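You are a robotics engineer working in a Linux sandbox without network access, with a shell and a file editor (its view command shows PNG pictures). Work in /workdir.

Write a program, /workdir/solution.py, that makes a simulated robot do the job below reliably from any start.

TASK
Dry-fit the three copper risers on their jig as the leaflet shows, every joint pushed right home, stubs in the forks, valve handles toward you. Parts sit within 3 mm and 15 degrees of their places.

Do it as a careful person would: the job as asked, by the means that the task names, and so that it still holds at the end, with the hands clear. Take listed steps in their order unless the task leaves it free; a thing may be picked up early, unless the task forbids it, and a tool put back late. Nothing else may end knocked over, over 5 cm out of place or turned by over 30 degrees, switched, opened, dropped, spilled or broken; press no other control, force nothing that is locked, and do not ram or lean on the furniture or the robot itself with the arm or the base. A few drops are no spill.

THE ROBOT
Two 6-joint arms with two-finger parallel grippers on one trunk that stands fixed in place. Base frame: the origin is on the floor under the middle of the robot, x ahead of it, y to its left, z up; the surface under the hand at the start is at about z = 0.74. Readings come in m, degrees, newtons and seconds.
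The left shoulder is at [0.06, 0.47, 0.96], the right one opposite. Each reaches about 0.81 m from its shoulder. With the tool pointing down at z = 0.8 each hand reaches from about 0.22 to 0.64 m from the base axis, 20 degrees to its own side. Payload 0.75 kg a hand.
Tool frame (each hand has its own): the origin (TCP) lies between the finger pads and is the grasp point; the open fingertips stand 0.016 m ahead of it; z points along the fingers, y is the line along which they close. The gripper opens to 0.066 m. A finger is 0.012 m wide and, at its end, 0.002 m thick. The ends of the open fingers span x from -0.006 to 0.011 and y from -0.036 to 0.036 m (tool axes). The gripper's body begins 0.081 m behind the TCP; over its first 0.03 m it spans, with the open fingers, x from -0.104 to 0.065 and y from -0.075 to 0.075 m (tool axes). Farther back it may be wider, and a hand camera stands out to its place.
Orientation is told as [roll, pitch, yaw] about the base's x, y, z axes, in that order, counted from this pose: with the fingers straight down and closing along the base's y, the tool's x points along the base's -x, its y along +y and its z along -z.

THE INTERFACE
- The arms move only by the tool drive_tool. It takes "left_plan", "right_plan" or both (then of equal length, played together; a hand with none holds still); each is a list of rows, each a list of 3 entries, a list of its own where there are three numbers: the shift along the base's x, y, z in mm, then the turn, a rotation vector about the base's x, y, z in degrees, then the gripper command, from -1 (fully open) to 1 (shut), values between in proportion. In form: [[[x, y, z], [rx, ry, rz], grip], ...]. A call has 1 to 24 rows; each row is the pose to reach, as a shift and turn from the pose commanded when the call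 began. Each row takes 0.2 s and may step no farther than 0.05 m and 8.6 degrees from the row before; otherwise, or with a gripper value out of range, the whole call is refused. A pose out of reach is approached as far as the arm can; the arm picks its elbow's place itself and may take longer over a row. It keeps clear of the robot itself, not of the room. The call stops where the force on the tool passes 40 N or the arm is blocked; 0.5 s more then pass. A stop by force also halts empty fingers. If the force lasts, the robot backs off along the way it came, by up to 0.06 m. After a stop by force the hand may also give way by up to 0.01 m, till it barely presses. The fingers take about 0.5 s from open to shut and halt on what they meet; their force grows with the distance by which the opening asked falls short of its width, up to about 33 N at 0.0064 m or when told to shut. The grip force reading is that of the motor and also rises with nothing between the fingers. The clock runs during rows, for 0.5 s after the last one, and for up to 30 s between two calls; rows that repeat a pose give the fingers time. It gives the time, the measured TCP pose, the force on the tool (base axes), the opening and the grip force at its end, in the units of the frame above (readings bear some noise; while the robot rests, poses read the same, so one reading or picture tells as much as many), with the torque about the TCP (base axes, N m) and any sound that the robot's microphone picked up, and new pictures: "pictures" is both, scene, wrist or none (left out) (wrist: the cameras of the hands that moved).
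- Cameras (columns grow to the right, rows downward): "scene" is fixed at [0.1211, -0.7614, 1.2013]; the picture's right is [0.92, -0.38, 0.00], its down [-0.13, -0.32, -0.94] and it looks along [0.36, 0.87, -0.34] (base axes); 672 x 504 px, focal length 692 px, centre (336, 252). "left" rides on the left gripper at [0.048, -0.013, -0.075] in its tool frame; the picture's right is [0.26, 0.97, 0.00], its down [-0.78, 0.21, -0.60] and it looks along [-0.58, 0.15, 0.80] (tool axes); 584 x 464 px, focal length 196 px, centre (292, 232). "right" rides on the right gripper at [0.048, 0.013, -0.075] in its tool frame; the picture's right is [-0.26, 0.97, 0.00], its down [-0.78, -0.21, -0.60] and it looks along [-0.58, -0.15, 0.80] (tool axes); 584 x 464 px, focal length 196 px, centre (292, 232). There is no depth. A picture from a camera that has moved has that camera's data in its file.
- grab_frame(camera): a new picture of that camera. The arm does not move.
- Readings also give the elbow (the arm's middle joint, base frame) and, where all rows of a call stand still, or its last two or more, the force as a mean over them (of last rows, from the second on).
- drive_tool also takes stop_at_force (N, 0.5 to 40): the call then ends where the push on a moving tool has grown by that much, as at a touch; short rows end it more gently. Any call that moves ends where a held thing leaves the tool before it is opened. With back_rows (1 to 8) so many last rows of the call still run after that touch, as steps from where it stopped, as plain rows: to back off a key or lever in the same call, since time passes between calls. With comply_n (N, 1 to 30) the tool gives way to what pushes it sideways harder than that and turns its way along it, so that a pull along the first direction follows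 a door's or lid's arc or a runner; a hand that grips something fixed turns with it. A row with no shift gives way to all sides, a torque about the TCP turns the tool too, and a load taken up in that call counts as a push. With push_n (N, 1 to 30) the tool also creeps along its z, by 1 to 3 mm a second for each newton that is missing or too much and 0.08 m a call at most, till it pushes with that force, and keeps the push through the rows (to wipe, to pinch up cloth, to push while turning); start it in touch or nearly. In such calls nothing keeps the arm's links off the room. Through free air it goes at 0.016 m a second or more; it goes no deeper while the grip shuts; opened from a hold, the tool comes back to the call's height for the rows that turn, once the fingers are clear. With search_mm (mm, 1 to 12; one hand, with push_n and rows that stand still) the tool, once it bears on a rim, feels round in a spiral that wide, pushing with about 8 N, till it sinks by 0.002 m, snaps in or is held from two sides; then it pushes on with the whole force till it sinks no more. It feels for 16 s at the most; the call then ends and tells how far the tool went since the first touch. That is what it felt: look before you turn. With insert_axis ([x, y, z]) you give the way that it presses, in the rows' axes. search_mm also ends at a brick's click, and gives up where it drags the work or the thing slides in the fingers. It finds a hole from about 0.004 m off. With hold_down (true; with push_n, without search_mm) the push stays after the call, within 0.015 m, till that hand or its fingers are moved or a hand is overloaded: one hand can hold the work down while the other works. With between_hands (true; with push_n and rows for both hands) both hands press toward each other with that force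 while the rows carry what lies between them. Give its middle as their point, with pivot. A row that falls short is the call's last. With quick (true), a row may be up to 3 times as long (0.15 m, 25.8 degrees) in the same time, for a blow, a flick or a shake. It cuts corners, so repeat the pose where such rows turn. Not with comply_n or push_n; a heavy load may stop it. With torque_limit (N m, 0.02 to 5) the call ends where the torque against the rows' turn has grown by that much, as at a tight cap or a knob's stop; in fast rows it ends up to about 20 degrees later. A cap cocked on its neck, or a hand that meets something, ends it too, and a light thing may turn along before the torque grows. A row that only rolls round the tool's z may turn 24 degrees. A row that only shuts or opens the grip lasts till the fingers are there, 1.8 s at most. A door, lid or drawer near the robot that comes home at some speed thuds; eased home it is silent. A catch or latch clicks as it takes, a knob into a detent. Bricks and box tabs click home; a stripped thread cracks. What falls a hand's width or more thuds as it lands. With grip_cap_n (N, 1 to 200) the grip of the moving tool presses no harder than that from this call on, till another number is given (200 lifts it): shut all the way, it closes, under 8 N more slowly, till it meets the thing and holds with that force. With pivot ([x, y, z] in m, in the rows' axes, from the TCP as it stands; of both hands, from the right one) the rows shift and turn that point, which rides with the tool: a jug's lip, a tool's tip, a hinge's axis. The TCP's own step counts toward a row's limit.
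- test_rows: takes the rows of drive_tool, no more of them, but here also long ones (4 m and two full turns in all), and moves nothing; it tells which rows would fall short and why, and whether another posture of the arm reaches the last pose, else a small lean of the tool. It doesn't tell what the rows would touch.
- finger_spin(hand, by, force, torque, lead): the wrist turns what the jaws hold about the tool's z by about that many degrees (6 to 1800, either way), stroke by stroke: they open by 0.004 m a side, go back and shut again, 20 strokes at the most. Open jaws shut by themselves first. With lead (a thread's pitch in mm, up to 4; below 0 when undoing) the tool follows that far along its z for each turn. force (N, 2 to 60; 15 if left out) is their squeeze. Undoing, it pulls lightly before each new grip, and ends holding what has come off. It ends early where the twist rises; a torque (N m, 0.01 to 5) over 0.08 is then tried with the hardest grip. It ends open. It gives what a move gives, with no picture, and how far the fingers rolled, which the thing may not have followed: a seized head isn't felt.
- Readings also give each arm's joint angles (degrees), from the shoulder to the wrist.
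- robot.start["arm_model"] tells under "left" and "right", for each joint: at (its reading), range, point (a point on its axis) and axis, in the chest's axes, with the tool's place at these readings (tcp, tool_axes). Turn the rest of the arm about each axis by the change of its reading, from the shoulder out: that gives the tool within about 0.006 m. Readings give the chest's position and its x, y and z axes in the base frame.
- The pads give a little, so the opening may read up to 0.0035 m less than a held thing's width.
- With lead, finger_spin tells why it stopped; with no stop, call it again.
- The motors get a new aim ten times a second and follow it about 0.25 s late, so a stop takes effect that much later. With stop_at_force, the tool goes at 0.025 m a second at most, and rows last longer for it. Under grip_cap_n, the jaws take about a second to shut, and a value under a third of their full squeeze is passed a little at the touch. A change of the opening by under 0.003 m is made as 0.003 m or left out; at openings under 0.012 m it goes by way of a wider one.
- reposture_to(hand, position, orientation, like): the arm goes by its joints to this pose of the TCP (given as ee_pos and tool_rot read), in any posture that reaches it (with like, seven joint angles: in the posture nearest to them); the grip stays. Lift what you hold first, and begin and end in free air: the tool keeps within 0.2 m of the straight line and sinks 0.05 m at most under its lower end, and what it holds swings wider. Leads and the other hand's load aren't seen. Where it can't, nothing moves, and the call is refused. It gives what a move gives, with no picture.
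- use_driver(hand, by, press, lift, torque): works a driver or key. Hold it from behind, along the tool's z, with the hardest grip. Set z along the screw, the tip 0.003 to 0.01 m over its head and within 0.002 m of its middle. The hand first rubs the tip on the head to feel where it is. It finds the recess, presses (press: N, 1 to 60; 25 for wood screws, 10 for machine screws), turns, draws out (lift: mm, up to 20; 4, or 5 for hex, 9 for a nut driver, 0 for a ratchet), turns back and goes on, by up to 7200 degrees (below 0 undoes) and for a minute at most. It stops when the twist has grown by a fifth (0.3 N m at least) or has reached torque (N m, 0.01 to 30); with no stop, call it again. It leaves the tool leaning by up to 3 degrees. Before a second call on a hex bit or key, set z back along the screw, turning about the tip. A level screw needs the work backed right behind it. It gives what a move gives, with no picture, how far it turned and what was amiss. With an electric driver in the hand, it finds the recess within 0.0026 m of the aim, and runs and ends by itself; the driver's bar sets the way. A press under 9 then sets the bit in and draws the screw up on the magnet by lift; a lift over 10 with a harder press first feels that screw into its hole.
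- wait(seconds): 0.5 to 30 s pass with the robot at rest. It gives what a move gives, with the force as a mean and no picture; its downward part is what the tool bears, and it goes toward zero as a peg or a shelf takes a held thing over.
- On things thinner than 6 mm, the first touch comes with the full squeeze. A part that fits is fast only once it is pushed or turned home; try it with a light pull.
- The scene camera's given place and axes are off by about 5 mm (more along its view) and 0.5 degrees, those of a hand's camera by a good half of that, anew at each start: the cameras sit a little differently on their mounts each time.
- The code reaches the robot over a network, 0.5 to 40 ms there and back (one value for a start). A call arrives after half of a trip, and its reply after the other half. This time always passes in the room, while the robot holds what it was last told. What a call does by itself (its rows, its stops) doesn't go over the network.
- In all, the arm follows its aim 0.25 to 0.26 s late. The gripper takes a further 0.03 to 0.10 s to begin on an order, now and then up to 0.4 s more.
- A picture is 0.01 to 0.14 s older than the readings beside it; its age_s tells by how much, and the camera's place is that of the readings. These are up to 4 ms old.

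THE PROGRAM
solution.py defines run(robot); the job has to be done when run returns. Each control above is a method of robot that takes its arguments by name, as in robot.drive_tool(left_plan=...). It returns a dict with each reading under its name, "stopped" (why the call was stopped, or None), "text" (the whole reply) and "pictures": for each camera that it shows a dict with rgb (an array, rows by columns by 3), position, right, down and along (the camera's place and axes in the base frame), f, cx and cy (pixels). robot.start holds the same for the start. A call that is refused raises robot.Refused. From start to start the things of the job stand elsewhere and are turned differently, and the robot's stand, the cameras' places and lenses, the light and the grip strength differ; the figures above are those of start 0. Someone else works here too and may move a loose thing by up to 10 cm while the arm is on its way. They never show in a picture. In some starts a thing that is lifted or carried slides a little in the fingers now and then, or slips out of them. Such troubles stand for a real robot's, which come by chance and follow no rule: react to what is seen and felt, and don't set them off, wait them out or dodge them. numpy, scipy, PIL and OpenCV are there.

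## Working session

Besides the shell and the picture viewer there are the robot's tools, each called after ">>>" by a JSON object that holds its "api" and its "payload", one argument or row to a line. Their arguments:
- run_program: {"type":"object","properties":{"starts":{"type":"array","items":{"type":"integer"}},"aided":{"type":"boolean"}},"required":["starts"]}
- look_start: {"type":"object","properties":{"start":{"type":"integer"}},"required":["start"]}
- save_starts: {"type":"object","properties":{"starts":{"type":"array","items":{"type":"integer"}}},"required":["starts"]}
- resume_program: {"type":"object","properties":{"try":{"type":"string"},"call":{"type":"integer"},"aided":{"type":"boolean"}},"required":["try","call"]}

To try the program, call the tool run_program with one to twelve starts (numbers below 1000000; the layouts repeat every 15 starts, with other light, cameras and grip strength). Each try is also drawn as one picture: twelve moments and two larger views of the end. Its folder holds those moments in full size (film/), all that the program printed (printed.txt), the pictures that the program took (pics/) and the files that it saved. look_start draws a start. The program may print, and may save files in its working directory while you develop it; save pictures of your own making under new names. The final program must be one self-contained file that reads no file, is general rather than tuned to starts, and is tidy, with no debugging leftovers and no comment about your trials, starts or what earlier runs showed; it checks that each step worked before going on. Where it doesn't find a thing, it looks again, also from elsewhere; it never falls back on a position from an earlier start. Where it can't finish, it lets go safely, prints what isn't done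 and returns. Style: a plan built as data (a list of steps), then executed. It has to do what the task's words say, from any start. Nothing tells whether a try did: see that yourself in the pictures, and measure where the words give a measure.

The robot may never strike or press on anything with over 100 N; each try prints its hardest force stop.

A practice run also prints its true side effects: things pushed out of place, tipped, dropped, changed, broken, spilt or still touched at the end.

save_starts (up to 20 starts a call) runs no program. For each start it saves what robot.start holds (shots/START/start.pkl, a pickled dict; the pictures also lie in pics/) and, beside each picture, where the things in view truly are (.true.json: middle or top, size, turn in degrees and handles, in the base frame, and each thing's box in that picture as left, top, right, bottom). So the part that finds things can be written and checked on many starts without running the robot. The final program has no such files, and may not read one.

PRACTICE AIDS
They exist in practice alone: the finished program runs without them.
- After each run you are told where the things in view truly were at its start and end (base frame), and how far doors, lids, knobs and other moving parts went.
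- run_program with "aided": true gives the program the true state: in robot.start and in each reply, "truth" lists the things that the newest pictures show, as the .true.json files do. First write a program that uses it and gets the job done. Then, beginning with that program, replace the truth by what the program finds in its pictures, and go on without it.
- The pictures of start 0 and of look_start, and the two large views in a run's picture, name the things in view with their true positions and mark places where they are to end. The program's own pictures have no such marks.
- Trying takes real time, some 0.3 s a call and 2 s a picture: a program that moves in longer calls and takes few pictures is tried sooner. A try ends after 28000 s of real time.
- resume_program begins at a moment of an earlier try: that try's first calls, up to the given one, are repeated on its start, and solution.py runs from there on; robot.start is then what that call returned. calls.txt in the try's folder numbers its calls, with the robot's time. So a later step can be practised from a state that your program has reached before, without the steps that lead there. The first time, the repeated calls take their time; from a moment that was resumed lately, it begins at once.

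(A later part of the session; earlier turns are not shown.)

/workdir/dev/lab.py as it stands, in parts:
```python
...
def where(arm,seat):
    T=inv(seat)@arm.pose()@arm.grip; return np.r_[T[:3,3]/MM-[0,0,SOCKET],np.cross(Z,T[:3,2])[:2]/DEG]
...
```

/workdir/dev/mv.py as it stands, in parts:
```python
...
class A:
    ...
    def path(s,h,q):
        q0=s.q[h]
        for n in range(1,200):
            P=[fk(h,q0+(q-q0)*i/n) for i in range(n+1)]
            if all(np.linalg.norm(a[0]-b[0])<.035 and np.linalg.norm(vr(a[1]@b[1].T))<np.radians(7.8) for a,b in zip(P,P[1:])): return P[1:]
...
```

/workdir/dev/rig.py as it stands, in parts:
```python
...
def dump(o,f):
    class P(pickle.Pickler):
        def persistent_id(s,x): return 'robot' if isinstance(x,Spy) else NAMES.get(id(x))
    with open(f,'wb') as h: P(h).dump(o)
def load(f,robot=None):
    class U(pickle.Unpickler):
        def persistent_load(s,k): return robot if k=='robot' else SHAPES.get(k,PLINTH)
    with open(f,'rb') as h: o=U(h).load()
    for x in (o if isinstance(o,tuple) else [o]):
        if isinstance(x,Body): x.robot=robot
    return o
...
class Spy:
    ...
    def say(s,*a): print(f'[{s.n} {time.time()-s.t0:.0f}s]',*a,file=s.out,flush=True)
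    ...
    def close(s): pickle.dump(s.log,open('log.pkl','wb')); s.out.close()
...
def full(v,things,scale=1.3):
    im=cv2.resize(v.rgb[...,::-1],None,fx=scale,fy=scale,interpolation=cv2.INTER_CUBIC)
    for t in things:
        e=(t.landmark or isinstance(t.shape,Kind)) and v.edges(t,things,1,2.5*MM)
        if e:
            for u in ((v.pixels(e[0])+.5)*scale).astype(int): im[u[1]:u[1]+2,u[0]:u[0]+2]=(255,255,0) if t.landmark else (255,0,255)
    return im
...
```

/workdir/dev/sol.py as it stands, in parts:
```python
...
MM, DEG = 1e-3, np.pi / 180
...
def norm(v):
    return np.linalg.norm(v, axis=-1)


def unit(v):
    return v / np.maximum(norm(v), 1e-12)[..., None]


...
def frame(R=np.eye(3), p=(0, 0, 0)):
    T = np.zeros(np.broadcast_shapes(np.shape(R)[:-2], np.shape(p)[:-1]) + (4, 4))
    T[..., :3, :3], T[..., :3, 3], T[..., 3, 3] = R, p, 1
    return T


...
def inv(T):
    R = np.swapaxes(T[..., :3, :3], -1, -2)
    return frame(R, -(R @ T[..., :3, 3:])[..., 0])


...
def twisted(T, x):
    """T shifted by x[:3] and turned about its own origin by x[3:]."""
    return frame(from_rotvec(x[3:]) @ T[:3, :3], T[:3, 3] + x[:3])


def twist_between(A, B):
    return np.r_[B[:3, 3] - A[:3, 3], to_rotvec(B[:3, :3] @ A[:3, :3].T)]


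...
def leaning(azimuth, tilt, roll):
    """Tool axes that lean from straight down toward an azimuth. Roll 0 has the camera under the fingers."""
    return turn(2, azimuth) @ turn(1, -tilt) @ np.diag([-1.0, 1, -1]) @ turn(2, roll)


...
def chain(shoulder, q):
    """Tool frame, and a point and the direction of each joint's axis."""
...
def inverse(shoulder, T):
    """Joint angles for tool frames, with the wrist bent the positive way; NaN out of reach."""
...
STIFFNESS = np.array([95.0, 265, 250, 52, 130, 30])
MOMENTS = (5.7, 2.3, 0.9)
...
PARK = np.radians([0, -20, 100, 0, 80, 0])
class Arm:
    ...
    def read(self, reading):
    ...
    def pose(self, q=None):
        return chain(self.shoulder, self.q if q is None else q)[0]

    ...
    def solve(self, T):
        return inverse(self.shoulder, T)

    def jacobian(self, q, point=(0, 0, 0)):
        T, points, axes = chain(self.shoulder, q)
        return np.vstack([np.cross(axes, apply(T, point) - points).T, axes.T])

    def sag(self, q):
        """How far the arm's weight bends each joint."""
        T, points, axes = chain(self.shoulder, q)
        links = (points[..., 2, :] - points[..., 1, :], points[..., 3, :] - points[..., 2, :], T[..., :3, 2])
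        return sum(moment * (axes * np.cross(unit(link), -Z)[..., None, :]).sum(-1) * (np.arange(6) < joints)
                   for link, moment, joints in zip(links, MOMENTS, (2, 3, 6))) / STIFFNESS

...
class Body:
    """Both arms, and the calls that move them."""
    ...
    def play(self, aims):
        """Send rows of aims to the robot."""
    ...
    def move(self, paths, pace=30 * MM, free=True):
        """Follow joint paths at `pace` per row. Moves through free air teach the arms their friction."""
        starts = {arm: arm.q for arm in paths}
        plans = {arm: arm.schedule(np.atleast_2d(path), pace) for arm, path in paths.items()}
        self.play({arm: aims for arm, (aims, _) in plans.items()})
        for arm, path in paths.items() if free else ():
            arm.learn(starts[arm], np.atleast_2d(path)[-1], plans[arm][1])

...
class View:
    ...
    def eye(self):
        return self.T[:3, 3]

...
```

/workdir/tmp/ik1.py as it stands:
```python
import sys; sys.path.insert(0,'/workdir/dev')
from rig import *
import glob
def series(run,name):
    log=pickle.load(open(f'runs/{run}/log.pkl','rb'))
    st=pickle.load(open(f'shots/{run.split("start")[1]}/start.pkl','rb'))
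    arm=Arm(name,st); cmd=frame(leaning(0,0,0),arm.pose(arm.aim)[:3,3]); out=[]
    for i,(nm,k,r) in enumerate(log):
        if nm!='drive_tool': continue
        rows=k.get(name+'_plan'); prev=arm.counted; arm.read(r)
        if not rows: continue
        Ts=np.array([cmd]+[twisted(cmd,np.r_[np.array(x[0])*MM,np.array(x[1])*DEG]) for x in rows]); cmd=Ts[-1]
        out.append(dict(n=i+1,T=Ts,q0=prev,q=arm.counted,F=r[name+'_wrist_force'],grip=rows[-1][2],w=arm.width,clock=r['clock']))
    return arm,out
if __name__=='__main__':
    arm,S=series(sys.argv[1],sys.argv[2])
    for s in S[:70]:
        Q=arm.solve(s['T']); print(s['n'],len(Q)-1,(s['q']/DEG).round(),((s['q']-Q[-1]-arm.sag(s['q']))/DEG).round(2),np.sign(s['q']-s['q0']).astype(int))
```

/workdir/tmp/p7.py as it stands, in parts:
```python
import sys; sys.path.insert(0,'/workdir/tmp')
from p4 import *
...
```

```bash
cd /workdir && which gcc cc g++ clang tcc; python3 -c "import numba" ; cat > tmp/ik2.py <<'E'
import sys; sys.path.insert(0,'/workdir/tmp')
from ik1 import *
def logv(R):
    v=np.stack([R[...,2,1]-R[...,1,2],R[...,0,2]-R[...,2,0],R[...,1,0]-R[...,0,1]],-1)/2
    s=norm(v)[...,None]; return v*np.where(s>1e-9,np.arcsin(s.clip(max=1))/np.maximum(s,1e-9),1)
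def ticks(T,per=2):
    out=[]
    for A,B in zip(T,T[1:]):
        x=twist_between(A,B); out+=[twisted(A,x*(k+1)/per) for k in range(per)]
    return out
def emulate(arm,S,P,hold=5,per=2):
    "P rows: lam, w, tolp, tolr, maxit, minit"
    lam,w,tp,tr,mx,mn=P.T; q=np.tile(arm.solve(S[0]['T'][0]),(len(P),1)); res=[]
    W=np.c_[np.ones((len(P),3)),np.repeat(w[:,None],3,1)]
    for s in S:
        L=ticks(s['T'],per); tr_=[]
        for T in L+[L[-1]]*hold:
            act=np.arange(len(P))
            for it in range(int(mx.max())):
                A,pts,ax=chain(arm.shoulder,q[act])
                e=np.c_[T[:3,3]-A[:,:3,3],logv(T[:3,:3]@np.swapaxes(A[:,:3,:3],1,2))]
                go=((norm(e[:,:3])>tp[act])|(norm(e[:,3:])>tr[act])|(it<mn[act]))&(it<mx[act])
                if not go.any(): break
                act,e,A,pts,ax=act[go],e[go],A[go],pts[go],ax[go]
                J=np.swapaxes(np.concatenate([np.cross(ax,A[:,None,:3,3]-pts),ax],2),1,2)*W[act][:,:,None]
                q[act]+=(np.swapaxes(J,1,2)@np.linalg.solve(J@np.swapaxes(J,1,2)+lam[act,None,None]**2*np.eye(6),(e*W[act])[...,None]))[...,0]
            tr_.append(q.copy())
        res.append(np.array(tr_))
    return res
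if __name__=='__main__':
    P=np.array([(l,w,tp,tr,30,0) for l in (.01,.02,.03,.05,.07,.1,.15) for w in (.1,.2,.3,.5,1) for tp in (.0003,.0005,.001,.002) for tr in (.005,.01,.02)])
    sc=[]
    for run,name,a,b in (('028_start13','left',78,147),('028_start3','left',115,160)):
        arm,S=series(run,name); S=[s for s in S if a<=s['n']<=b]
        R=emulate(arm,S,P)
        ok=[i for i,s in enumerate(S) if i>0 and s['F'][2]<3]
        meas=np.array([S[i]['q']-arm.sag(S[i]['q']) for i in ok]); pred=np.array([R[i][-1] for i in ok]); ex=np.array([arm.solve(S[i]['T'][-1]) for i in ok])
        d=(meas[:,None]-pred)/DEG; print('plain',((meas-ex)/DEG).std(0)); sc.append(d.std(0))
    t=sum(s[:,4]**2+s[:,3]**2 for s in sc)
    for i in np.argsort(t)[:15]: print(P[i]*[1,1,1e3,1e3,1,1],sc[0][i],sc[1][i])
E
OMP_NUM_THREADS=1 python3 tmp/ik2.py
```

```text
plain [0.04 0.16 0.39 0.19 0.29 0.26]
plain [0.03 0.23 0.18 0.15 0.14 0.28]
[ 0.05  1.    0.3  20.   30.    0.  ] [0.04 0.16 0.37 0.19 0.28 0.26] [0.03 0.23 0.18 0.15 0.14 0.28]
[ 0.05  0.1   0.3  10.   30.    0.  ] [0.04 0.17 0.39 0.19 0.29 0.26] [0.02 0.24 0.18 0.15 0.14 0.28]
[ 0.07  0.3   1.   20.   30.    0.  ] [0.04 0.17 0.39 0.19 0.29 0.26] [0.02 0.22 0.18 0.15 0.14 0.28]
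[ 0.07  0.2   1.   10.   30.    0.  ] [0.04 0.17 0.39 0.19 0.29 0.26] [0.02 0.22 0.18 0.15 0.14 0.28]
[ 0.07  0.5   1.   20.   30.    0.  ] [0.04 0.16 0.39 0.19 0.29 0.26] [0.02 0.22 0.18 0.15 0.15 0.28]
[ 0.07  0.2   0.5  10.   30.    0.  ] [0.04 0.17 0.39 0.19 0.29 0.26] [0.02 0.23 0.18 0.15 0.14 0.28]
[ 0.1  0.5  1.  20.  30.   0. ] [0.04 0.18 0.4  0.19 0.29 0.26] [0.02 0.22 0.18 0.15 0.14 0.27]
[ 0.07  1.    1.   20.   30.    0.  ] [0.04 0.16 0.39 0.19 0.29 0.26] [0.02 0.22 0.18 0.15 0.15 0.28]
[ 0.05  0.2   1.   20.   30.    0.  ] [0.04 0.16 0.39 0.19 0.29 0.26] [0.02 0.22 0.18 0.15 0.15 0.28]
[ 0.07  0.3   1.    5.   30.    0.  ] [0.04 0.16 0.39 0.19 0.29 0.26] [0.02 0.21 0.18 0.15 0.15 0.28]
[ 0.07  0.3   1.   10.   30.    0.  ] [0.04 0.16 0.39 0.19 0.29 0.26] [0.02 0.21 0.18 0.15 0.15 0.28]
[ 0.07  1.    2.   20.   30.    0.  ] [0.04 0.17 0.39 0.19 0.29 0.26] [0.02 0.21 0.18 0.15 0.15 0.28]
[ 0.07  0.5   1.   10.   30.    0.  ] [0.04 0.16 0.39 0.19 0.29 0.26] [0.02 0.21 0.18 0.15 0.15 0.28]
[ 0.07  0.3   2.    5.   30.    0.  ] [0.04 0.17 0.39 0.19 0.29 0.26] [0.02 0.21 0.18 0.15 0.15 0.27]
[ 0.05  0.5   2.   20.   30.    0.  ] [0.04 0.16 0.39 0.19 0.29 0.26] [0.02 0.21 0.18 0.15 0.15 0.28]which: no gcc in (/usr/local/sbin:/usr/local/bin:/usr/sbin:/usr/bin:/sbin:/bin)
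which: no cc in (/usr/local/sbin:/usr/local/bin:/usr/sbin:/usr/bin:/sbin:/bin)
which: no g++ in (/usr/local/sbin:/usr/local/bin:/usr/sbin:/usr/bin:/sbin:/bin)
which: no clang in (/usr/local/sbin:/usr/local/bin:/usr/sbin:/usr/bin:/sbin:/bin)
which: no tcc in (/usr/local/sbin:/usr/local/bin:/usr/sbin:/usr/bin:/sbin:/bin)
Traceback (most recent call last):
  File "<string>", line 1, in <module>
    import numba
ModuleNotFoundError: No module named 'numba'
```

```bash
cd /workdir && cat > solution.py <<'E'
import sys; sys.path.insert(0,'/workdir/dev')
from rig import *
def run(robot):
    s=Spy(robot); b=Body(s); arm=b.left
    try:
        b.move({a:PARK for a in b.arms})
        b.move({arm:np.radians([-30,35,37,-21,48,-139])},free=False)
        def go(tag,*rows):
            a0=arm.aim.copy(); q0=arm.counted
            b.play({arm:a0+np.radians(rows)})
            s.say(tag,'dcmd',(arm.aim-a0)/DEG,'dq',(arm.counted-q0)/DEG,'res',(arm.counted-arm.aim-arm.sag(arm.counted))/DEG)
        E=np.eye(6); O=np.zeros(6)
        for i in range(3): go('zero',O,O)
        for i in range(5): go('nudge',2*E[5],-2*E[5],O)
        for k in (1,-1):
            for i in range(8): go('q4',k*.15*E[4])
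        for k in (1,-1,1,-1): go('q4big',k*2*E[4])
        v=np.linalg.svd(arm.jacobian(arm.counted))[2][-1]; v/=v[2]; s.say(v,np.linalg.svd(arm.jacobian(arm.counted))[1])
        for k in (1,-1):
            for i in range(10): go('weak',k*.25*v)
        for k in (1,-1,1,-1): go('weakbig',k*3*v)
        for k in (1,-1):
            for i in range(8): go('elbow',k*.2*E[2])
        for k in (1,-1,1,-1): go('elbowbig',k*2*E[2])
        for k in (1,-1,1,-1): go('shbig',k*2.5*E[1])
    finally: s.close()
E
```

```text
(no output)
```

>>> {"api": "run_program", "payload": {
  "starts": [13]
}}

```text
start 13: the program ran to its end; ended at 68 s after 79 calls; force stops 0; side effects: none; picture: runs/029_start13/film.png
truly, at the start (base frame, m): medium cut tube middle [0.458, 0.172, 0.778], turned 90.0 degrees; medium cut tube middle [0.506, 0.218, 0.778], turned 90.0 degrees; medium cut tube middle [0.554, 0.172, 0.778], turned 90.0 degrees; bright copper tee middle [0.346, 0.2, 0.749], turned -167.0 degrees; bright copper tee middle [0.341, -0.194, 0.749], turned 152.0 degrees; bright copper elbow middle [0.435, 0.024, 0.749], turned 132.0 degrees; long cut tube middle [0.632, -0.205, 0.748], turned -8.0 degrees; bright end cap middle [0.409, 0.222, 0.747], turned -89.0 degrees; long cut tube middle [0.54, -0.19, 0.754], turned 0.0 degrees; bright end cap middle [0.392, -0.03, 0.747], turned 126.0 degrees; long cut tube middle [0.492, -0.19, 0.754], turned 0.0 degrees; bright end cap middle [0.33, -0.123, 0.747], turned -115.0 degrees; short cut tube middle [0.467, 0.092, 0.762], turned 131.0 degrees; short cut tube middle [0.353, -0.067, 0.762], turned -70.0 degrees; red-handled ball valve middle [0.442, -0.103, 0.765], turned 82.0 degrees; water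 hammer arrester middle [0.674, 0.233, 0.78], turned 109.0 degrees
truly, at the end (base frame, m): medium cut tube middle [0.458, 0.172, 0.778], turned 90.0 degrees; medium cut tube middle [0.506, 0.218, 0.778], turned 90.0 degrees; medium cut tube middle [0.554, 0.172, 0.778], turned 90.0 degrees; bright copper tee middle [0.346, 0.2, 0.749], turned -167.0 degrees; bright copper tee middle [0.341, -0.194, 0.749], turned 152.0 degrees; bright copper elbow middle [0.435, 0.024, 0.749], turned 132.0 degrees; long cut tube middle [0.632, -0.205, 0.748], turned -8.0 degrees; bright end cap middle [0.409, 0.222, 0.747], turned -89.0 degrees; long cut tube middle [0.54, -0.19, 0.754], turned 0.0 degrees; bright end cap middle [0.392, -0.03, 0.747], turned 126.0 degrees; long cut tube middle [0.492, -0.19, 0.754], turned 0.0 degrees; bright end cap middle [0.33, -0.123, 0.747], turned -115.0 degrees; short cut tube middle [0.467, 0.092, 0.762], turned 131.0 degrees; short cut tube middle [0.353, -0.067, 0.762], turned -70.0 degrees; red-handled ball valve middle [0.442, -0.103, 0.765], turned 82.0 degrees; water hammer arrester middle [0.674, 0.233, 0.78], turned 109.0 degrees
```

```bash
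cd /workdir && sed 's/^\[[0-9]* [0-9]*s\] //; s/dcmd \[[^]]*\]//' runs/029_start13/exp.txt
```

```text
zero  dq [ 0.01 -0.03  0.07 -0.01 -0.01 -0.01] res [-0.21  0.02  0.61 -0.51 -1.36 -0.02]
zero  dq [-0.   -0.   -0.    0.03  0.02  0.01] res [-0.21  0.02  0.61 -0.48 -1.34 -0.  ]
zero  dq [ 0.   -0.01  0.01  0.    0.01  0.  ] res [-0.21  0.01  0.62 -0.48 -1.32 -0.  ]
nudge  dq [ 0.01 -0.04  0.11  0.01 -0.02  0.11] res [-0.2  -0.03  0.73 -0.47 -1.34  0.1 ]
nudge  dq [-0.01  0.02 -0.08  0.36  0.39 -0.46] res [-0.21 -0.01  0.66 -0.11 -0.95 -0.35]
nudge  dq [-0.01 -0.03  0.06 -0.09 -0.31  0.24] res [-0.22 -0.04  0.71 -0.2  -1.26 -0.11]
nudge  dq [ 0.02  0.01 -0.5   0.32  0.79 -0.5 ] res [-0.2  -0.02  0.21  0.12 -0.48 -0.61]
nudge  dq [ 0.01 -0.04  0.23 -0.34 -0.77  0.39] res [-0.19 -0.06  0.44 -0.22 -1.24 -0.23]
q4  dq [-0.01 -0.01  0.03  0.03 -0.07 -0.01] res [-0.2  -0.07  0.47 -0.19 -1.47 -0.23]
q4  dq [-0.    0.03 -0.06 -0.01  0.77  0.33] res [-0.2  -0.04  0.41 -0.2  -0.84  0.1 ]
q4  dq [ 0.01 -0.    0.01 -0.1  -0.01  0.16] res [-0.19 -0.04  0.42 -0.3  -1.    0.26]
q4  dq [-0.01 -0.03  0.08 -0.03 -0.2   0.11] res [-0.2  -0.07  0.5  -0.33 -1.36  0.37]
q4  dq [ 0.01  0.01 -0.01 -0.05  0.28  0.01] res [-0.19 -0.06  0.49 -0.38 -1.22  0.37]
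q4  dq [-0.   -0.    0.01  0.    0.01  0.  ] res [-0.19 -0.07  0.51 -0.38 -1.36  0.37]
q4  dq [ 0.03  0.01 -0.03 -0.04  0.27 -0.  ] res [-0.16 -0.06  0.48 -0.42 -1.24  0.37]
q4  dq [-0.01 -0.03  0.04  0.09  0.09 -0.01] res [-0.17 -0.09  0.51 -0.33 -1.3   0.36]
q4  dq [-0.01 -0.01  0.03  0.03 -0.07 -0.01] res [-0.18 -0.1   0.54 -0.3  -1.22  0.35]
q4  dq [ 0.01 -0.03  0.06 -0.03 -0.    0.02] res [-0.17 -0.13  0.61 -0.33 -1.07  0.37]
q4  dq [-0.02  0.03 -0.08  0.03  0.18 -0.02] res [-0.19 -0.1   0.53 -0.3  -0.74  0.35]
q4  dq [ 0.02  0.01 -0.48  0.22  0.13 -0.19] res [-0.17 -0.09  0.04 -0.08 -0.47  0.16]
q4  dq [-0.    0.    0.    0.09 -0.19 -0.08] res [-0.18 -0.09  0.04  0.   -0.5   0.08]
q4  dq [-0.   -0.02  0.06 -0.26 -0.43  0.03] res [-0.18 -0.11  0.1  -0.26 -0.78  0.11]
q4  dq [-0.01  0.03 -0.06 -0.    0.1  -0.03] res [-0.19 -0.08  0.04 -0.27 -0.53  0.08]
q4  dq [ 0.   -0.   -0.01 -0.   -0.   -0.  ] res [-0.19 -0.09  0.04 -0.27 -0.38  0.08]
q4big  dq [-0.   -0.08  1.14 -0.33  0.49  0.39] res [-0.19 -0.16  1.18 -0.6  -1.88  0.47]
q4big  dq [ 0.   -0.02  0.02 -0.23 -1.26  0.2 ] res [-0.18 -0.18  1.2  -0.83 -1.15  0.67]
q4big  dq [ 0.01  0.08 -0.48  0.75  1.99 -0.47] res [-0.17 -0.1   0.73 -0.08 -1.16  0.2 ]
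q4big  dq [-0.   -0.07  0.06 -0.76 -1.93  0.53] res [-0.17 -0.17  0.79 -0.84 -1.09  0.73]
[ 0.   -0.49  1.   -0.19 -0.48  0.27] [1.89 1.35 1.29 0.38 0.22 0.05]
weak  dq [ 0.   -0.   -0.01 -0.02  0.01  0.03] res [-0.17 -0.05  0.53 -0.81 -0.95  0.69]
weak  dq [ 0.01 -0.03  0.03  0.   -0.    0.  ] res [-0.17  0.05  0.31 -0.76 -0.83  0.63]
weak  dq [ 0.   -0.   -0.01 -0.   -0.   -0.  ] res [-0.17  0.17  0.05 -0.71 -0.71  0.56]
weak  dq [-0.   -0.    0.    0.03 -0.02 -0.01] res [-0.17  0.29 -0.19 -0.64 -0.61  0.48]
weak  dq [ 0.05 -0.04  0.05 -0.1  -0.1   0.04] res [-0.12  0.37 -0.39 -0.69 -0.6   0.46]
weak  dq [0. 0. 0. 0. 0. 0.] res [-0.13  0.49 -0.64 -0.65 -0.48  0.39]
weak  dq [ 0.   -0.03  0.07  0.01 -0.04 -0.02] res [-0.12  0.58 -0.81 -0.59 -0.39  0.3 ]
weak  dq [0. 0. 0. 0. 0. 0.] res [-0.12  0.71 -1.06 -0.54 -0.27  0.23]
weak  dq [-0.01 -0.01  1.08 -0.21 -0.54  0.33] res [-0.13  0.81 -0.24 -0.7  -0.69  0.5 ]
weak  dq [ 0.   -0.27  0.79 -0.17 -0.4   0.26] res [-0.13  0.67  0.3  -0.82 -0.97  0.69]
weak  dq [-0.01 -0.01 -0.02  0.04  0.09 -0.02] res [-0.14  0.54  0.53 -0.83 -1.    0.74]
weak  dq [ 0.01  0.01 -0.07  0.    0.04 -0.01] res [-0.13  0.42  0.72 -0.88 -1.09  0.8 ]
weak  dq [-0.01 -0.03 -0.02 -0.    0.19 -0.  ] res [-0.14  0.27  0.94 -0.92 -1.01  0.87]
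weak  dq [-0.   -0.   -0.07  0.14  0.05 -0.04] res [-0.14  0.15  1.12 -0.83 -1.08  0.9 ]
weak  dq [ 0.01 -0.01 -0.09  0.01  0.02 -0.02] res [-0.12  0.02  1.28 -0.88 -1.18  0.95]
weak  dq [ 0.01  0.03 -0.52  0.11  0.33 -0.11] res [-0.11 -0.07  1.01 -0.82 -0.97  0.91]
weak  dq [ 0.   -0.03  0.01 -0.01  0.01  0.03] res [-0.11 -0.22  1.27 -0.88 -1.08  1.  ]
weak  dq [-0.   -0.01 -0.01  0.02 -0.02 -0.01] res [-0.11 -0.36  1.51 -0.9  -1.23  1.06]
weak  dq [ 0.01  0.02 -0.68  0.53  0.35 -0.69] res [-0.1  -0.46  1.08 -0.41 -1.    0.43]
weak  dq [-0.01  0.02 -0.33  0.07  0.16 -0.1 ] res [-0.1  -0.56  1.   -0.38 -0.96  0.4 ]
weakbig  dq [-0.01 -0.24  1.95 -0.38 -1.11  0.39] res [-0.13  0.68 -0.06 -0.21 -0.62 -0.02]
weakbig  dq [ 0.02 -0.02 -1.32  0.16  0.89 -0.11] res [-0.1  -0.81  1.62 -0.61 -1.18  0.68]
weakbig  dq [ 0.02 -0.08  0.96 -0.09 -0.75 -0.  ] res [-0.09  0.58 -0.42 -0.14 -0.47 -0.13]
weakbig  dq [-0.01  0.11 -1.74  0.29  0.96 -0.29] res [-0.09 -0.78  0.84 -0.4  -0.97  0.39]
elbow  dq [-0.01  0.01 -0.14  0.   -0.01 -0.03] res [-0.1  -0.77  0.51 -0.4  -0.99  0.36]
elbow  dq [-0.    0.01  0.03 -0.06 -0.25  0.02] res [-0.11 -0.76  0.33 -0.46 -1.24  0.38]
elbow  dq [-0.    0.02  0.01 -0.03  0.09 -0.01] res [-0.11 -0.75  0.14 -0.49 -1.15  0.37]
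elbow  dq [ 0.01  0.27 -0.11  0.18  0.7  -0.  ] res [-0.11 -0.48 -0.17 -0.31 -0.45  0.37]
elbow  dq [ 0.   -0.02  0.05 -0.01 -0.08 -0.02] res [-0.1  -0.5  -0.32 -0.32 -0.53  0.35]
elbow  dq [ 0.01 -0.02  0.34 -0.05 -0.34  0.04] res [-0.1  -0.52 -0.18 -0.37 -0.87  0.39]
elbow  dq [ 0.   -0.03  0.11 -0.04  0.1  -0.02] res [-0.09 -0.55 -0.28 -0.41 -0.77  0.37]
elbow  dq [ 0.01  0.    0.2  -0.17 -0.08  0.02] res [-0.09 -0.55 -0.28 -0.59 -0.85  0.39]
elbow  dq [ 0.   -0.    0.08 -0.01 -0.03 -0.01] res [-0.08 -0.55 -0.   -0.6  -0.87  0.38]
elbow  dq [-0.01  0.01  0.02 -0.01  0.2  -0.01] res [-0.09 -0.54  0.22 -0.61 -0.67  0.37]
elbow  dq [ 0.03 -0.04  0.51  0.42 -0.67 -0.  ] res [-0.07 -0.58  0.93 -0.18 -1.35  0.37]
elbow  dq [-0.03  0.05 -0.48  0.09  0.5  -0.22] res [-0.1  -0.53  0.65 -0.09 -0.85  0.15]
elbow  dq [ 0.01 -0.03  0.06 -0.4  -0.52  0.22] res [-0.09 -0.56  0.91 -0.5  -1.37  0.37]
elbow  dq [-0.   -0.   -0.01  0.01  0.11  0.02] res [-0.09 -0.56  1.1  -0.49 -1.26  0.4 ]
elbow  dq [-0.    0.03 -0.37  0.18  0.6  -0.13] res [-0.09 -0.53  0.94 -0.31 -0.66  0.27]
elbow  dq [-0.    0.05 -0.59 -0.27  0.04  0.09] res [-0.09 -0.48  0.54 -0.58 -0.63  0.37]
elbowbig  dq [ 0.03 -0.09  1.98 -0.02 -0.41  0.12] res [-0.07 -0.57  0.52 -0.6  -1.03  0.49]
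elbowbig  dq [-0.02  0.05 -2.13  0.12  0.64  0.01] res [-0.09 -0.52  0.39 -0.48 -0.39  0.5 ]
elbowbig  dq [ 0.01 -0.03  1.44 -0.04 -0.34  0.07] res [-0.08 -0.55 -0.17 -0.51 -0.73  0.57]
elbowbig  dq [ 0.    0.05 -0.89  0.29  0.07 -0.4 ] res [-0.07 -0.51  0.93 -0.22 -0.67  0.17]
shbig  dq [ 0.01  2.37 -0.9  -0.07  0.35 -0.06] res [-0.06 -0.68  0.03 -0.3  -0.31  0.11]
shbig  dq [ 0.   -0.27 -0.98 -0.02  0.49  0.17] res [-0.06  1.56 -0.94 -0.32  0.18  0.28]
shbig  dq [ 0.    1.33 -1.12  0.4   0.24 -0.54] res [-0.06  0.37 -2.06  0.08  0.42 -0.25]
shbig  dq [-0.01 -1.3   0.38 -0.16 -0.27  0.03] res [-0.07  1.59 -1.69 -0.08  0.15 -0.23]
```

```bash
cd /workdir && cat > solution.py <<'E'
import sys; sys.path.insert(0,'/workdir/dev')
from rig import *
def run(robot):
    s=Spy(robot); b=Body(s); arm=b.left
    try:
        b.move({a:PARK for a in b.arms})
        b.move({arm:np.radians([-30,45,37,-21,48,-139])},free=False)
        def go(tag,d):
            q0=arm.counted; arm.aim=arm.aim+np.radians(d); T=arm.pose(arm.aim); c=s.last['clock']; t=time.time()
            like=np.insert(np.degrees(arm.aim)*[arm.sign,1,1,arm.sign,1,arm.sign],2,0)
            e=Rotation.from_matrix(T[:3,:3]@leaning(0,0,0).T).as_euler('xyz',degrees=True)
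            try: r=s.reposture_to(hand=arm.name,position=T[:3,3].tolist(),orientation=e.tolist(),like=like.tolist())
            except s.Refused as x: s.say('refused',x); return
            arm.read(r)
            s.say(tag,f"{r['clock']-c:.1f}s {time.time()-t:.1f}s",'dq',(arm.counted-q0)/DEG,'res',(arm.counted-arm.aim-arm.sag(arm.counted))/DEG)
            return r
        E=np.eye(6); O=np.zeros(6)
        for i in range(3): r=go('zero',O)
        s.say(r and r['text'])
        for k in (1,-1):
            for i in range(5): go('q4',k*.15*E[4])
        for k in (1,-1,1,-1): go('q4big',k*2*E[4])
        v=np.linalg.svd(arm.jacobian(arm.counted))[2][-1]; v/=v[2]
        for k in (1,-1):
            for i in range(5): go('weak',k*.4*v)
        for k in (1,-1,1,-1): go('elbowbig',k*2*E[2])
        for k in (1,-1,1,-1): go('shbig',k*2.5*E[1])
    finally: s.close()
E
```

```text
(no output)
```

>>> {"api": "run_program", "payload": {
  "starts": [13]
}}

```text
start 13: the program ran to its end; ended at 36 s after 38 calls; force stops 0; side effects: none; picture: runs/030_start13/film.png
truly, at the start (base frame, m): medium cut tube middle [0.458, 0.172, 0.778], turned 90.0 degrees; medium cut tube middle [0.506, 0.218, 0.778], turned 90.0 degrees; medium cut tube middle [0.554, 0.172, 0.778], turned 90.0 degrees; bright copper tee middle [0.346, 0.2, 0.749], turned -167.0 degrees; bright copper tee middle [0.341, -0.194, 0.749], turned 152.0 degrees; bright copper elbow middle [0.435, 0.024, 0.749], turned 132.0 degrees; long cut tube middle [0.632, -0.205, 0.748], turned -8.0 degrees; bright end cap middle [0.409, 0.222, 0.747], turned -89.0 degrees; long cut tube middle [0.54, -0.19, 0.754], turned 0.0 degrees; bright end cap middle [0.392, -0.03, 0.747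], turned 126.0 degrees; long cut tube middle [0.492, -0.19, 0.754], turned 0.0 degrees; bright end cap middle [0.33, -0.123, 0.747], turned -115.0 degrees; short cut tube middle [0.467, 0.092, 0.762], turned 131.0 degrees; short cut tube middle [0.353, -0.067, 0.762], turned -70.0 degrees; red-handled ball valve middle [0.442, -0.103, 0.765], turned 82.0 degrees; water hammer arrester middle [0.674, 0.233, 0.78], turned 109.0 degrees
truly, at the end (base frame, m): medium cut tube middle [0.458, 0.172, 0.778], turned 90.0 degrees; medium cut tube middle [0.506, 0.218, 0.778], turned 90.0 degrees; medium cut tube middle [0.554, 0.172, 0.778], turned 90.0 degrees; bright copper tee middle [0.346, 0.2, 0.749], turned -167.0 degrees; bright copper tee middle [0.341, -0.194, 0.749], turned 152.0 degrees; bright copper elbow middle [0.435, 0.024, 0.749], turned 132.0 degrees; long cut tube middle [0.632, -0.205, 0.748], turned -8.0 degrees; bright end cap middle [0.409, 0.222, 0.747], turned -89.0 degrees; long cut tube middle [0.54, -0.19, 0.754], turned 0.0 degrees; bright end cap middle [0.392, -0.03, 0.747], turned 126.0 degrees; long cut tube middle [0.492, -0.19, 0.754], turned 0.0 degrees; bright end cap middle [0.33, -0.123, 0.747], turned -115.0 degrees; short cut tube middle [0.467, 0.092, 0.762], turned 131.0 degrees; short cut tube middle [0.353, -0.067, 0.762], turned -70.0 degrees; red-handled ball valve middle [0.442, -0.103, 0.765], turned 82.0 degrees; water hammer arrester middle [0.674, 0.233, 0.78], turned 109.0 degrees
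```

```bash
cd /workdir && sed 's/^\[[0-9]* [0-9]*s\] //; s/dcmd \[[^]]*\]//' runs/030_start13/exp.txt | grep -v "^right\|^chest"
```

```text
zero 0.7s 0.8s dq [ 0.   -0.31  1.74 -0.18 -0.48  0.38] res [-0.18  0.76 -0.69  0.51  0.2  -0.83]
zero 0.7s 0.5s dq [ 0.   -0.02 -0.01 -0.    0.   -0.  ] res [-0.18  0.74 -0.71  0.51  0.2  -0.83]
zero 0.7s 0.5s dq [ 0.01 -0.01  0.    0.    0.01  0.  ] res [-0.17  0.73 -0.7   0.51  0.21 -0.83]
clock: 12.5
left_ee_pos: [0.6432, 0.0707, 1.0483]
left_tool_rot: [-18.5, 50.8, 107.5]
left_wrist_force: [11.7, -7.7, 1.2]
left_torque: [0.07, 0.04, 0.02]
left_width: 0.066
left_grasp_force: 0.0
left_joint angles: [30.2, 45.8, 0.0, 36.3, 20.5, 48.2, 139.8]
left_elbow: [0.282, 0.3409, 1.1269]
q4 0.7s 0.7s dq [-0.   -0.01  0.    0.    0.01 -0.  ] res [-0.17  0.72 -0.7   0.51  0.07 -0.83]
q4 0.7s 0.5s dq [-0.01 -0.3   0.73 -0.59 -0.28  0.91] res [-0.18  0.42  0.03 -0.09 -0.36  0.08]
q4 0.7s 0.5s dq [-0.    0.01 -0.09 -0.02  0.4  -0.03] res [-0.18  0.44 -0.06 -0.11 -0.1   0.05]
q4 0.7s 0.6s dq [ 0.01 -0.02 -0.01 -0.06  0.12  0.03] res [-0.17  0.42 -0.07 -0.17 -0.13  0.08]
q4 0.7s 1.1s dq [ 0.01 -0.06  0.08 -0.1  -0.04 -0.01] res [-0.17  0.35  0.01 -0.28 -0.32  0.08]
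q4 0.7s 0.6s dq [ 0.   -0.01 -0.   -0.    0.   -0.  ] res [-0.17  0.35  0.01 -0.28 -0.17  0.08]
q4 0.7s 0.7s dq [ 0.02  0.04 -0.06 -0.02  0.   -0.  ] res [-0.14  0.39 -0.05 -0.3  -0.02  0.07]
q4 0.7s 0.6s dq [-0.02  0.01 -0.52  0.09  0.54  0.  ] res [-0.16  0.4  -0.57 -0.21  0.67  0.07]
q4 0.7s 0.7s dq [ 0.02 -0.02  0.28 -0.08 -0.95 -0.01] res [-0.14  0.38 -0.29 -0.29 -0.13  0.06]
q4 0.7s 0.7s dq [ 0.01 -0.01  0.    0.    0.01  0.  ] res [-0.14  0.37 -0.29 -0.29  0.03  0.06]
q4big 0.8s 0.7s dq [ 0.   -0.08  0.11  0.18  1.54  0.01] res [-0.13  0.29 -0.17 -0.11 -0.43  0.07]
q4big 0.7s 0.8s dq [ 0.    0.04 -0.02 -0.1  -1.33  0.  ] res [-0.13  0.33 -0.2  -0.21  0.23  0.08]
q4big 0.8s 1.4s dq [ 0.   -0.03  0.06  0.09  1.32 -0.02] res [-0.13  0.3  -0.14 -0.13 -0.44  0.06]
q4big 0.7s 0.7s dq [-0.01  0.   -0.03 -0.2  -1.22 -0.  ] res [-0.14  0.3  -0.17 -0.33  0.33  0.05]
weak 0.7s 0.7s dq [ 0.01 -0.02  0.01  0.01 -0.29 -0.  ] res [-0.13  0.48 -0.55 -0.25  0.24 -0.05]
weak 0.7s 0.7s dq [-0.02 -0.07  0.37 -0.1  -0.39  0.13] res [-0.15  0.61 -0.59 -0.28  0.05 -0.02]
weak 0.7s 0.6s dq [ 0.02 -0.    0.01 -0.06  0.01  0.03] res [-0.13  0.8  -0.98 -0.27  0.25 -0.09]
weak 0.8s 0.7s dq [ 0.01 -0.23  0.72 -0.12 -0.32  0.17] res [-0.12  0.77 -0.66 -0.32  0.12 -0.03]
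weak 0.7s 0.7s dq [ 0.01 -0.04  0.06 -0.   -0.02  0.01] res [-0.11  0.93 -1.   -0.26  0.29 -0.13]
weak 0.7s 1.2s dq [0. 0. 0. 0. 0. 0.] res [-0.11  0.73 -0.6  -0.32  0.1  -0.02]
weak 0.7s 0.6s dq [ 0.01 -0.02 -0.   -0.    0.01 -0.  ] res [-0.1   0.52 -0.21 -0.39 -0.09  0.08]
weak 0.7s 0.6s dq [-0.   -0.03  0.02  0.   -0.   -0.  ] res [-0.1   0.29  0.22 -0.46 -0.28  0.18]
weak 0.7s 0.6s dq [ 0.01  0.   -0.12  0.    0.3   0.  ] res [-0.09  0.1   0.49 -0.52 -0.18  0.28]
weak 0.7s 0.6s dq [ 0.01  0.02 -0.28 -0.02  0.14  0.02] res [-0.09 -0.07  0.61 -0.61 -0.24  0.4 ]
elbowbig 0.8s 0.6s dq [-0.   -0.08  1.09  0.58 -0.13 -0.42] res [-0.09 -0.15 -0.3  -0.02 -0.36 -0.02]
elbowbig 0.7s 0.6s dq [-0.01  0.1  -2.04  0.    0.83 -0.12] res [-0.1  -0.05 -0.34 -0.02  0.46 -0.15]
elbowbig 0.7s 1.1s dq [ 0.01 -0.09  1.48 -0.28 -0.52  0.29] res [-0.09 -0.14 -0.86 -0.3  -0.05  0.14]
elbowbig 0.8s 0.6s dq [ 0.02  0.06 -0.82  0.42  0.21 -0.27] res [-0.08 -0.08  0.31  0.12  0.15 -0.13]
shbig 0.7s 0.5s dq [-0.03  1.7  -0.2  -0.43  0.01  0.29] res [-0.11 -0.9   0.12 -0.32  0.17  0.16]
shbig 0.8s 0.6s dq [ 0.04 -1.04 -0.1  -0.09 -0.42  0.01] res [-0.07  0.58  0.02 -0.41 -0.26  0.17]
shbig 0.7s 0.8s dq [-0.03  0.37  0.42 -0.1  -0.5   0.28] res [-0.09 -1.56  0.44 -0.51 -0.76  0.46]
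shbig 0.8s 0.8s dq [ 0.01  0.   -0.31  0.3   0.81 -0.59] res [-0.08  0.94  0.12 -0.21  0.05 -0.14]
```

```bash
cd /workdir && cat > tmp/ik3.py <<'E'
import sys; sys.path.insert(0,'/workdir/tmp')
from ik1 import *
from scipy.optimize import least_squares
D=[]
for run in ['028_start13','028_start3','028_start8']+[r[5:] for r in sorted(glob.glob('runs/02[67]*'))[:8]]:
    for name in ('left','right'):
        try: arm,S=series(run,name)
        except Exception as e: print(run,e); continue
        D.append((run,arm,S))
pickle.dump([(r,a.name,a.shoulder,S) for r,a,S in D],open('tmp/ser.pkl','wb'))
print(len(D),sum(len(S) for _,_,S in D))
E
python3 tmp/ik3.py; cat > tmp/ik4.py <<'E'
import sys; sys.path.insert(0,'/workdir/dev')
from rig import *
from scipy.optimize import least_squares
D=pickle.load(open('tmp/ser.pkl','rb'))
def basis(sh,q):
    T,p,ax=chain(sh,q); links=(p[...,2,:]-p[...,1,:],p[...,3,:]-p[...,2,:],T[...,:3,2],T[...,:3,0])
    return np.stack([(ax*np.cross(unit(l),-Z)[...,None,:]).sum(-1)*(np.arange(6)<n) for l,n in zip(links,(2,3,6,6))],-1)
R=[]
for k,(run,name,sh,S) in enumerate(D):
    for s in S:
        Q=inverse(sh,s['T'])
        if len(Q)<8 or not np.isfinite(Q).all() or abs(s['F'][2])>3.2 or np.abs(Q[-1]-Q[-3])[:5].max()>.7*DEG: continue
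        T,p,ax=chain(sh,s['q']); J=np.vstack([np.cross(ax,T[:3,3]-p).T,ax.T])
        Q=np.vstack([np.tile(Q[0],(26-len(Q),1)),Q])
        R.append((k,Q,basis(sh,Q),s['q0'],s['q'],np.linalg.inv(J)[:,:3],s['n']))
k,Q,B,q0,q,Ji,n=map(np.array,zip(*R)); print(len(k))
def model(x):
    m,c,f,g,off=x[:24].reshape(6,4),x[24:30],x[30:36],x[36:42],x[42:].reshape(-1,3)
    sag=(B*m).sum(-1)*DEG; U=Q+sag+c*DEG+(Ji@off[k][...,None]*MM)[:,None,:,0]; y=q0.copy(); F=f*DEG+g*np.abs(sag[:,-1])
    for i in range(26): y=np.clip(y,U[:,i]-F,U[:,i]+F)
    return (q-y)/DEG
m0=np.outer(1/STIFFNESS,[*MOMENTS,0])/DEG
x0=np.r_[m0.ravel(),np.zeros(6),[.25,.8,.45,.06,.05,.3],np.zeros(6),np.zeros(3*len(D))]
pr=np.r_[np.full(24,.3),np.full(6,.3),np.full(6,.3),np.full(6,.5),np.full(3*len(D),.03)]
r=least_squares(lambda x:np.r_[model(x).ravel(),(x-x0)*pr],x0,loss='soft_l1',f_scale=.2,max_nfev=25)
x=r.x; print(m0); print(x[:24].reshape(6,4)); print('c',x[24:30],'f',x[30:36],'g',x[36:42]); print(x[42:].reshape(-1,3).T)
e=model(x); print('rms',e.std(0),'before',model(x0).std(0))
for lo,hi in((20,45),(45,60),(60,80),(80,170)):
    u=(q[:,2]>lo*DEG)&(q[:,2]<hi*DEG); print(lo,u.sum(),e[u].mean(0),e[u].std(0))
u=k[1:]==k[:-1]; print('auto',[round(np.corrcoef(e[1:][u,j],e[:-1][u,j])[0,1],2) for j in range(6)])
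big=np.abs(q-q0)>2*DEG; w=np.sign(q-q0)
for i in range(len(D)): print(D[i][0],D[i][1],np.array([(e[:,j]*w[:,j])[(k==i)&big[:,j]].mean() for j in range(6)]),e[k==i].mean(0))
E
OMP_NUM_THREADS=1 python3 tmp/ik4.py
```

```text
22 569
452
[[ 3.44  1.39  0.54  0.  ]
 [ 1.23  0.5   0.19  0.  ]
 [ 1.31  0.53  0.21  0.  ]
 [ 6.28  2.53  0.99  0.  ]
 [ 2.51  1.01  0.4   0.  ]
 [10.89  4.39  1.72  0.  ]]
[[ 3.44  1.39  0.54  0.  ]
 [ 1.07  0.6   0.11 -0.01]
 [ 1.31  0.63  0.16 -0.06]
 [ 6.28  2.53  0.54 -0.04]
 [ 2.51  1.01  0.33  0.01]
 [10.89  4.39  1.72  0.19]]
c [ 0.01  0.   -0.23 -0.    0.09 -0.06] f [0.26 0.11 0.62 0.09 0.05 0.22] g [-0.    0.51 -0.44 -0.08 -0.1  -0.35]
[[-0.04 -0.16  0.01  1.19  0.13  0.71 -0.08  0.32 -0.35  0.84  0.33  0.46 -0.11  0.96  0.11  0.08  0.17  0.5   0.38  0.83  0.28  0.26]
 [ 0.93 -0.88  0.39 -0.64  0.54 -1.09  0.4  -0.31 -0.09 -0.84  0.02 -0.2   0.37 -1.1   0.   -0.19  0.53 -0.57  0.19 -0.67  0.64 -0.26]
 [-1.19 -1.69 -2.35 -2.12 -1.42 -1.51 -0.57 -1.62  0.16 -4.13 -1.56 -2.91 -1.44 -1.69 -1.92 -2.11 -1.62 -1.59 -1.71 -1.49 -2.16 -1.98]]
rms [0.14 0.17 0.27 0.24 0.23 0.35] before [0.12 0.26 0.33 0.45 0.3  0.47]
20 39 [-0.02 -0.03 -0.07 -0.04 -0.18  0.12] [0.06 0.19 0.42 0.21 0.36 0.27]
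45 80 [-0.   -0.04 -0.05  0.03  0.02 -0.07] [0.12 0.21 0.3  0.22 0.18 0.37]
60 23 [-0.05  0.11 -0.23  0.03  0.15 -0.04] [0.13 0.19 0.29 0.21 0.25 0.39]
80 310 [ 0.01 -0.    0.02 -0.    0.01  0.  ] [0.16 0.15 0.22 0.26 0.21 0.34]
auto [np.float64(0.36), np.float64(0.11), np.float64(0.17), np.float64(0.2), np.float64(0.18), np.float64(0.38)]
028_start13 left [ 0.03 -0.03 -0.03  0.07  0.06  0.08] [-0.06  0.03 -0.08  0.05 -0.09  0.05]
028_start13 right [ 0.   -0.08 -0.08  0.02 -0.   -0.03] [ 0.04 -0.04 -0.03 -0.09 -0.01 -0.21]
028_start3 left [-0.05  0.01 -0.09  0.04 -0.03 -0.01] [-0.01 -0.02 -0.02 -0.04 -0.01  0.26]
028_start3 right [ 0.   -0.08 -0.09  0.    0.01 -0.02] [ 0.08 -0.05 -0.03  0.14  0.06 -0.29]
028_start8 left [-0.06 -0.03 -0.02 -0.04  0.01 -0.02] [-0.09  0.03  0.01  0.08  0.06  0.19]
028_start8 right [ 0.03 -0.02 -0.04 -0.02 -0.05 -0.08] [ 0.13 -0.05  0.06 -0.05  0.01 -0.2 ]
026_start0 left [-0.01  0.01 -0.13 -0.    0.01 -0.07] [-0.07  0.02  0.    0.04 -0.01  0.23]
026_start0 right [ 0.03 -0.04  0.03 -0.1   0.02 -0.05] [ 0.05  0.    0.06  0.02  0.01 -0.24]
026_start1 left [ 0.02 -0.03 -0.04  0.16 -0.02 -0.07] [-0.07  0.08  0.04  0.12 -0.15 -0.09]
026_start1 right [-0.08 -0.03  0.03 -0.1   0.02 -0.14] [ 0.21 -0.08  0.01 -0.21  0.1  -0.22]
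026_start2 left [-0.04  0.   -0.03 -0.01 -0.06  0.11] [-0.06 -0.03  0.03  0.01 -0.01  0.17]
026_start2 right [-0.02  0.03  0.06 -0.08 -0.07 -0.07] [ 0.11  0.01 -0.   -0.14  0.09 -0.23]
026_start3 left [-0.02  0.01 -0.06 -0.04  0.06  0.05] [-0.05  0.03  0.09  0.   -0.02  0.27]
026_start3 right [ 0.04 -0.02  0.09  0.02  0.01 -0.11] [ 0.1  -0.01  0.07  0.01 -0.02 -0.14]
026_start4 left [-0.01 -0.01  0.05 -0.04 -0.07 -0.02] [-0.04 -0.    0.03 -0.01  0.05  0.23]
026_start4 right [ 0.02 -0.01 -0.02  0.07 -0.07 -0.06] [ 0.06 -0.05  0.   -0.02  0.11 -0.25]
026_start5 left [-0.01 -0.02  0.08  0.02  0.   -0.03] [-0.09  0.04  0.05  0.06  0.02  0.17]
026_start5 right [-0.03 -0.01 -0.14 -0.09  0.08  0.02] [ 0.09  0.05  0.04  0.    0.03 -0.2 ]
026_start7 left [-0.04 -0.01 -0.05  0.05 -0.07 -0.21] [-0.1  -0.01 -0.04  0.11  0.09  0.09]
026_start7 right [-0.    0.02  0.07 -0.07  0.    0.02] [ 0.07 -0.02 -0.    0.03  0.06 -0.2 ]
027_start10 left [-0.01 -0.06 -0.06  0.07 -0.02  0.15] [-0.07 -0.01 -0.03 -0.16  0.05  0.27]
027_start10 right [ 0.01 -0.03 -0.09 -0.    0.03 -0.12] [ 0.08 -0.01 -0.06 -0.12  0.08 -0.01]
```

```bash
cd /workdir && cat > tmp/ik5.py <<'E'
exec(open('tmp/ik4.py').read().split('def model')[0])
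sg=np.array([1 if d[1]=='right' else -1 for d in D])
def model(x):
    m1,m2,m3,k2,k3,k4,c5,c0=x[:8]; f=x[8:14]; g=x[14:16]; off=x[16:].reshape(-1,3)
    K=np.array([95,265,k2*100,k3*100,k4*100,30])
    sag=(B[...,:3]@[m1,m2,m3])/K; U=Q+sag+(sg[k][:,None]*[c0,0,0,0,0,c5]*DEG+(Ji@off[k][...,None]*MM)[...,0])[:,None]; y=q0.copy(); F=f*DEG+np.array([0,g[0],g[1],0,0,0])*np.abs(sag[:,-1])
    for i in range(26): y=np.clip(y,U[:,i]-F,U[:,i]+F)
    return (q-y)/DEG
x0=np.r_[5.7,2.3,.9,2.5,.52,1.3,0,0,[.25,.1,.35,.06,.05,.3],.5,0,np.zeros(3*len(D))]
pr=np.r_[np.full(8,.1),np.full(6,.5),.5,5,np.full(3*len(D),.03)]
r=least_squares(lambda x:np.r_[model(x).ravel(),(x-x0)*pr],x0,loss='soft_l1',f_scale=.2,max_nfev=25)
x=r.x; print(x[:8],x[8:14],x[14:16]); off=x[16:].reshape(-1,3); print(off.T); e=model(x); print(e.std(0))
for lo,hi in((20,45),(45,60),(60,80),(80,170)):
    u=(q[:,2]>lo*DEG)&(q[:,2]<hi*DEG); print(lo,u.sum(),e[u].mean(0),e[u].std(0))
K=np.array([95,265,x[3]*100,x[4]*100,x[5]*100,30]); L=[]
for d,o in zip(D,off):
    s=d[3][0]; qq=s['q0']; true=s['T'][0][:3,3]+o*MM; sag=basis(d[2],qq)[:,:3]@x[:3]/K
    L.append(np.r_[(true-chain(d[2],qq-sag)[0][:3,3])/MM,(true-chain(d[2],qq)[0][:3,3])/MM,(qq-sag-inverse(d[2],frame(leaning(0,0,0),true)))/DEG])
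L=np.array(L)
for a in (L[::2],L[1::2]): print(a.mean(0),'\n',a.std(0))
E
OMP_NUM_THREADS=1 python3 tmp/ik5.py
```

```text
452
[ 4.77  2.67  0.57  3.01  0.67  1.21 -0.24  0.05] [0.26 0.09 0.36 0.08 0.06 0.27] [ 0.53 -0.01]
[[-0.12  0.08  0.26  1.23  0.04  0.76 -0.06  0.35 -0.36  0.81  0.29  0.48 -0.21  0.84  0.03  0.2   0.07  0.57  0.38  0.8   0.25  0.26]
 [ 0.5  -0.67  0.2  -0.3   0.05 -0.72  0.02  0.02 -0.45 -0.48 -0.41  0.12 -0.09 -0.67 -0.36  0.06  0.09 -0.28 -0.2  -0.29  0.26  0.12]
 [-0.85 -1.58 -2.23 -1.93 -1.43 -1.38 -0.41 -1.58  0.13 -4.02 -1.55 -2.83 -1.52 -1.68 -1.98 -1.98 -1.61 -1.64 -1.61 -1.48 -2.19 -1.93]]
[0.12 0.17 0.27 0.25 0.23 0.28]
20 39 [-0.   -0.04 -0.01 -0.11 -0.17  0.01] [0.04 0.19 0.42 0.21 0.35 0.26]
45 80 [ 0.01 -0.04 -0.02  0.03  0.08 -0.1 ] [0.11 0.21 0.3  0.22 0.18 0.33]
60 23 [-0.01  0.13 -0.24  0.04  0.16 -0.16] [0.11 0.19 0.27 0.21 0.23 0.22]
80 310 [ 0.03 -0.    0.01 -0.01  0.07 -0.06] [0.13 0.15 0.22 0.26 0.2  0.27]
[ 0.09 -0.07 -1.28  0.52 -0.43  8.66  0.01 -0.15 -0.03 -0.02  0.01  0.19] 
 [0.2  0.29 0.55 0.67 0.84 1.19 0.04 0.1  0.09 0.05 0.07 0.07]
[ 0.59 -0.27 -1.75  0.85 -0.02  9.39  0.05 -0.26  0.06  0.06 -0.12 -0.32] 
 [0.33 0.3  0.54 0.59 0.74 1.3  0.04 0.1  0.11 0.05 0.08 0.08]
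```

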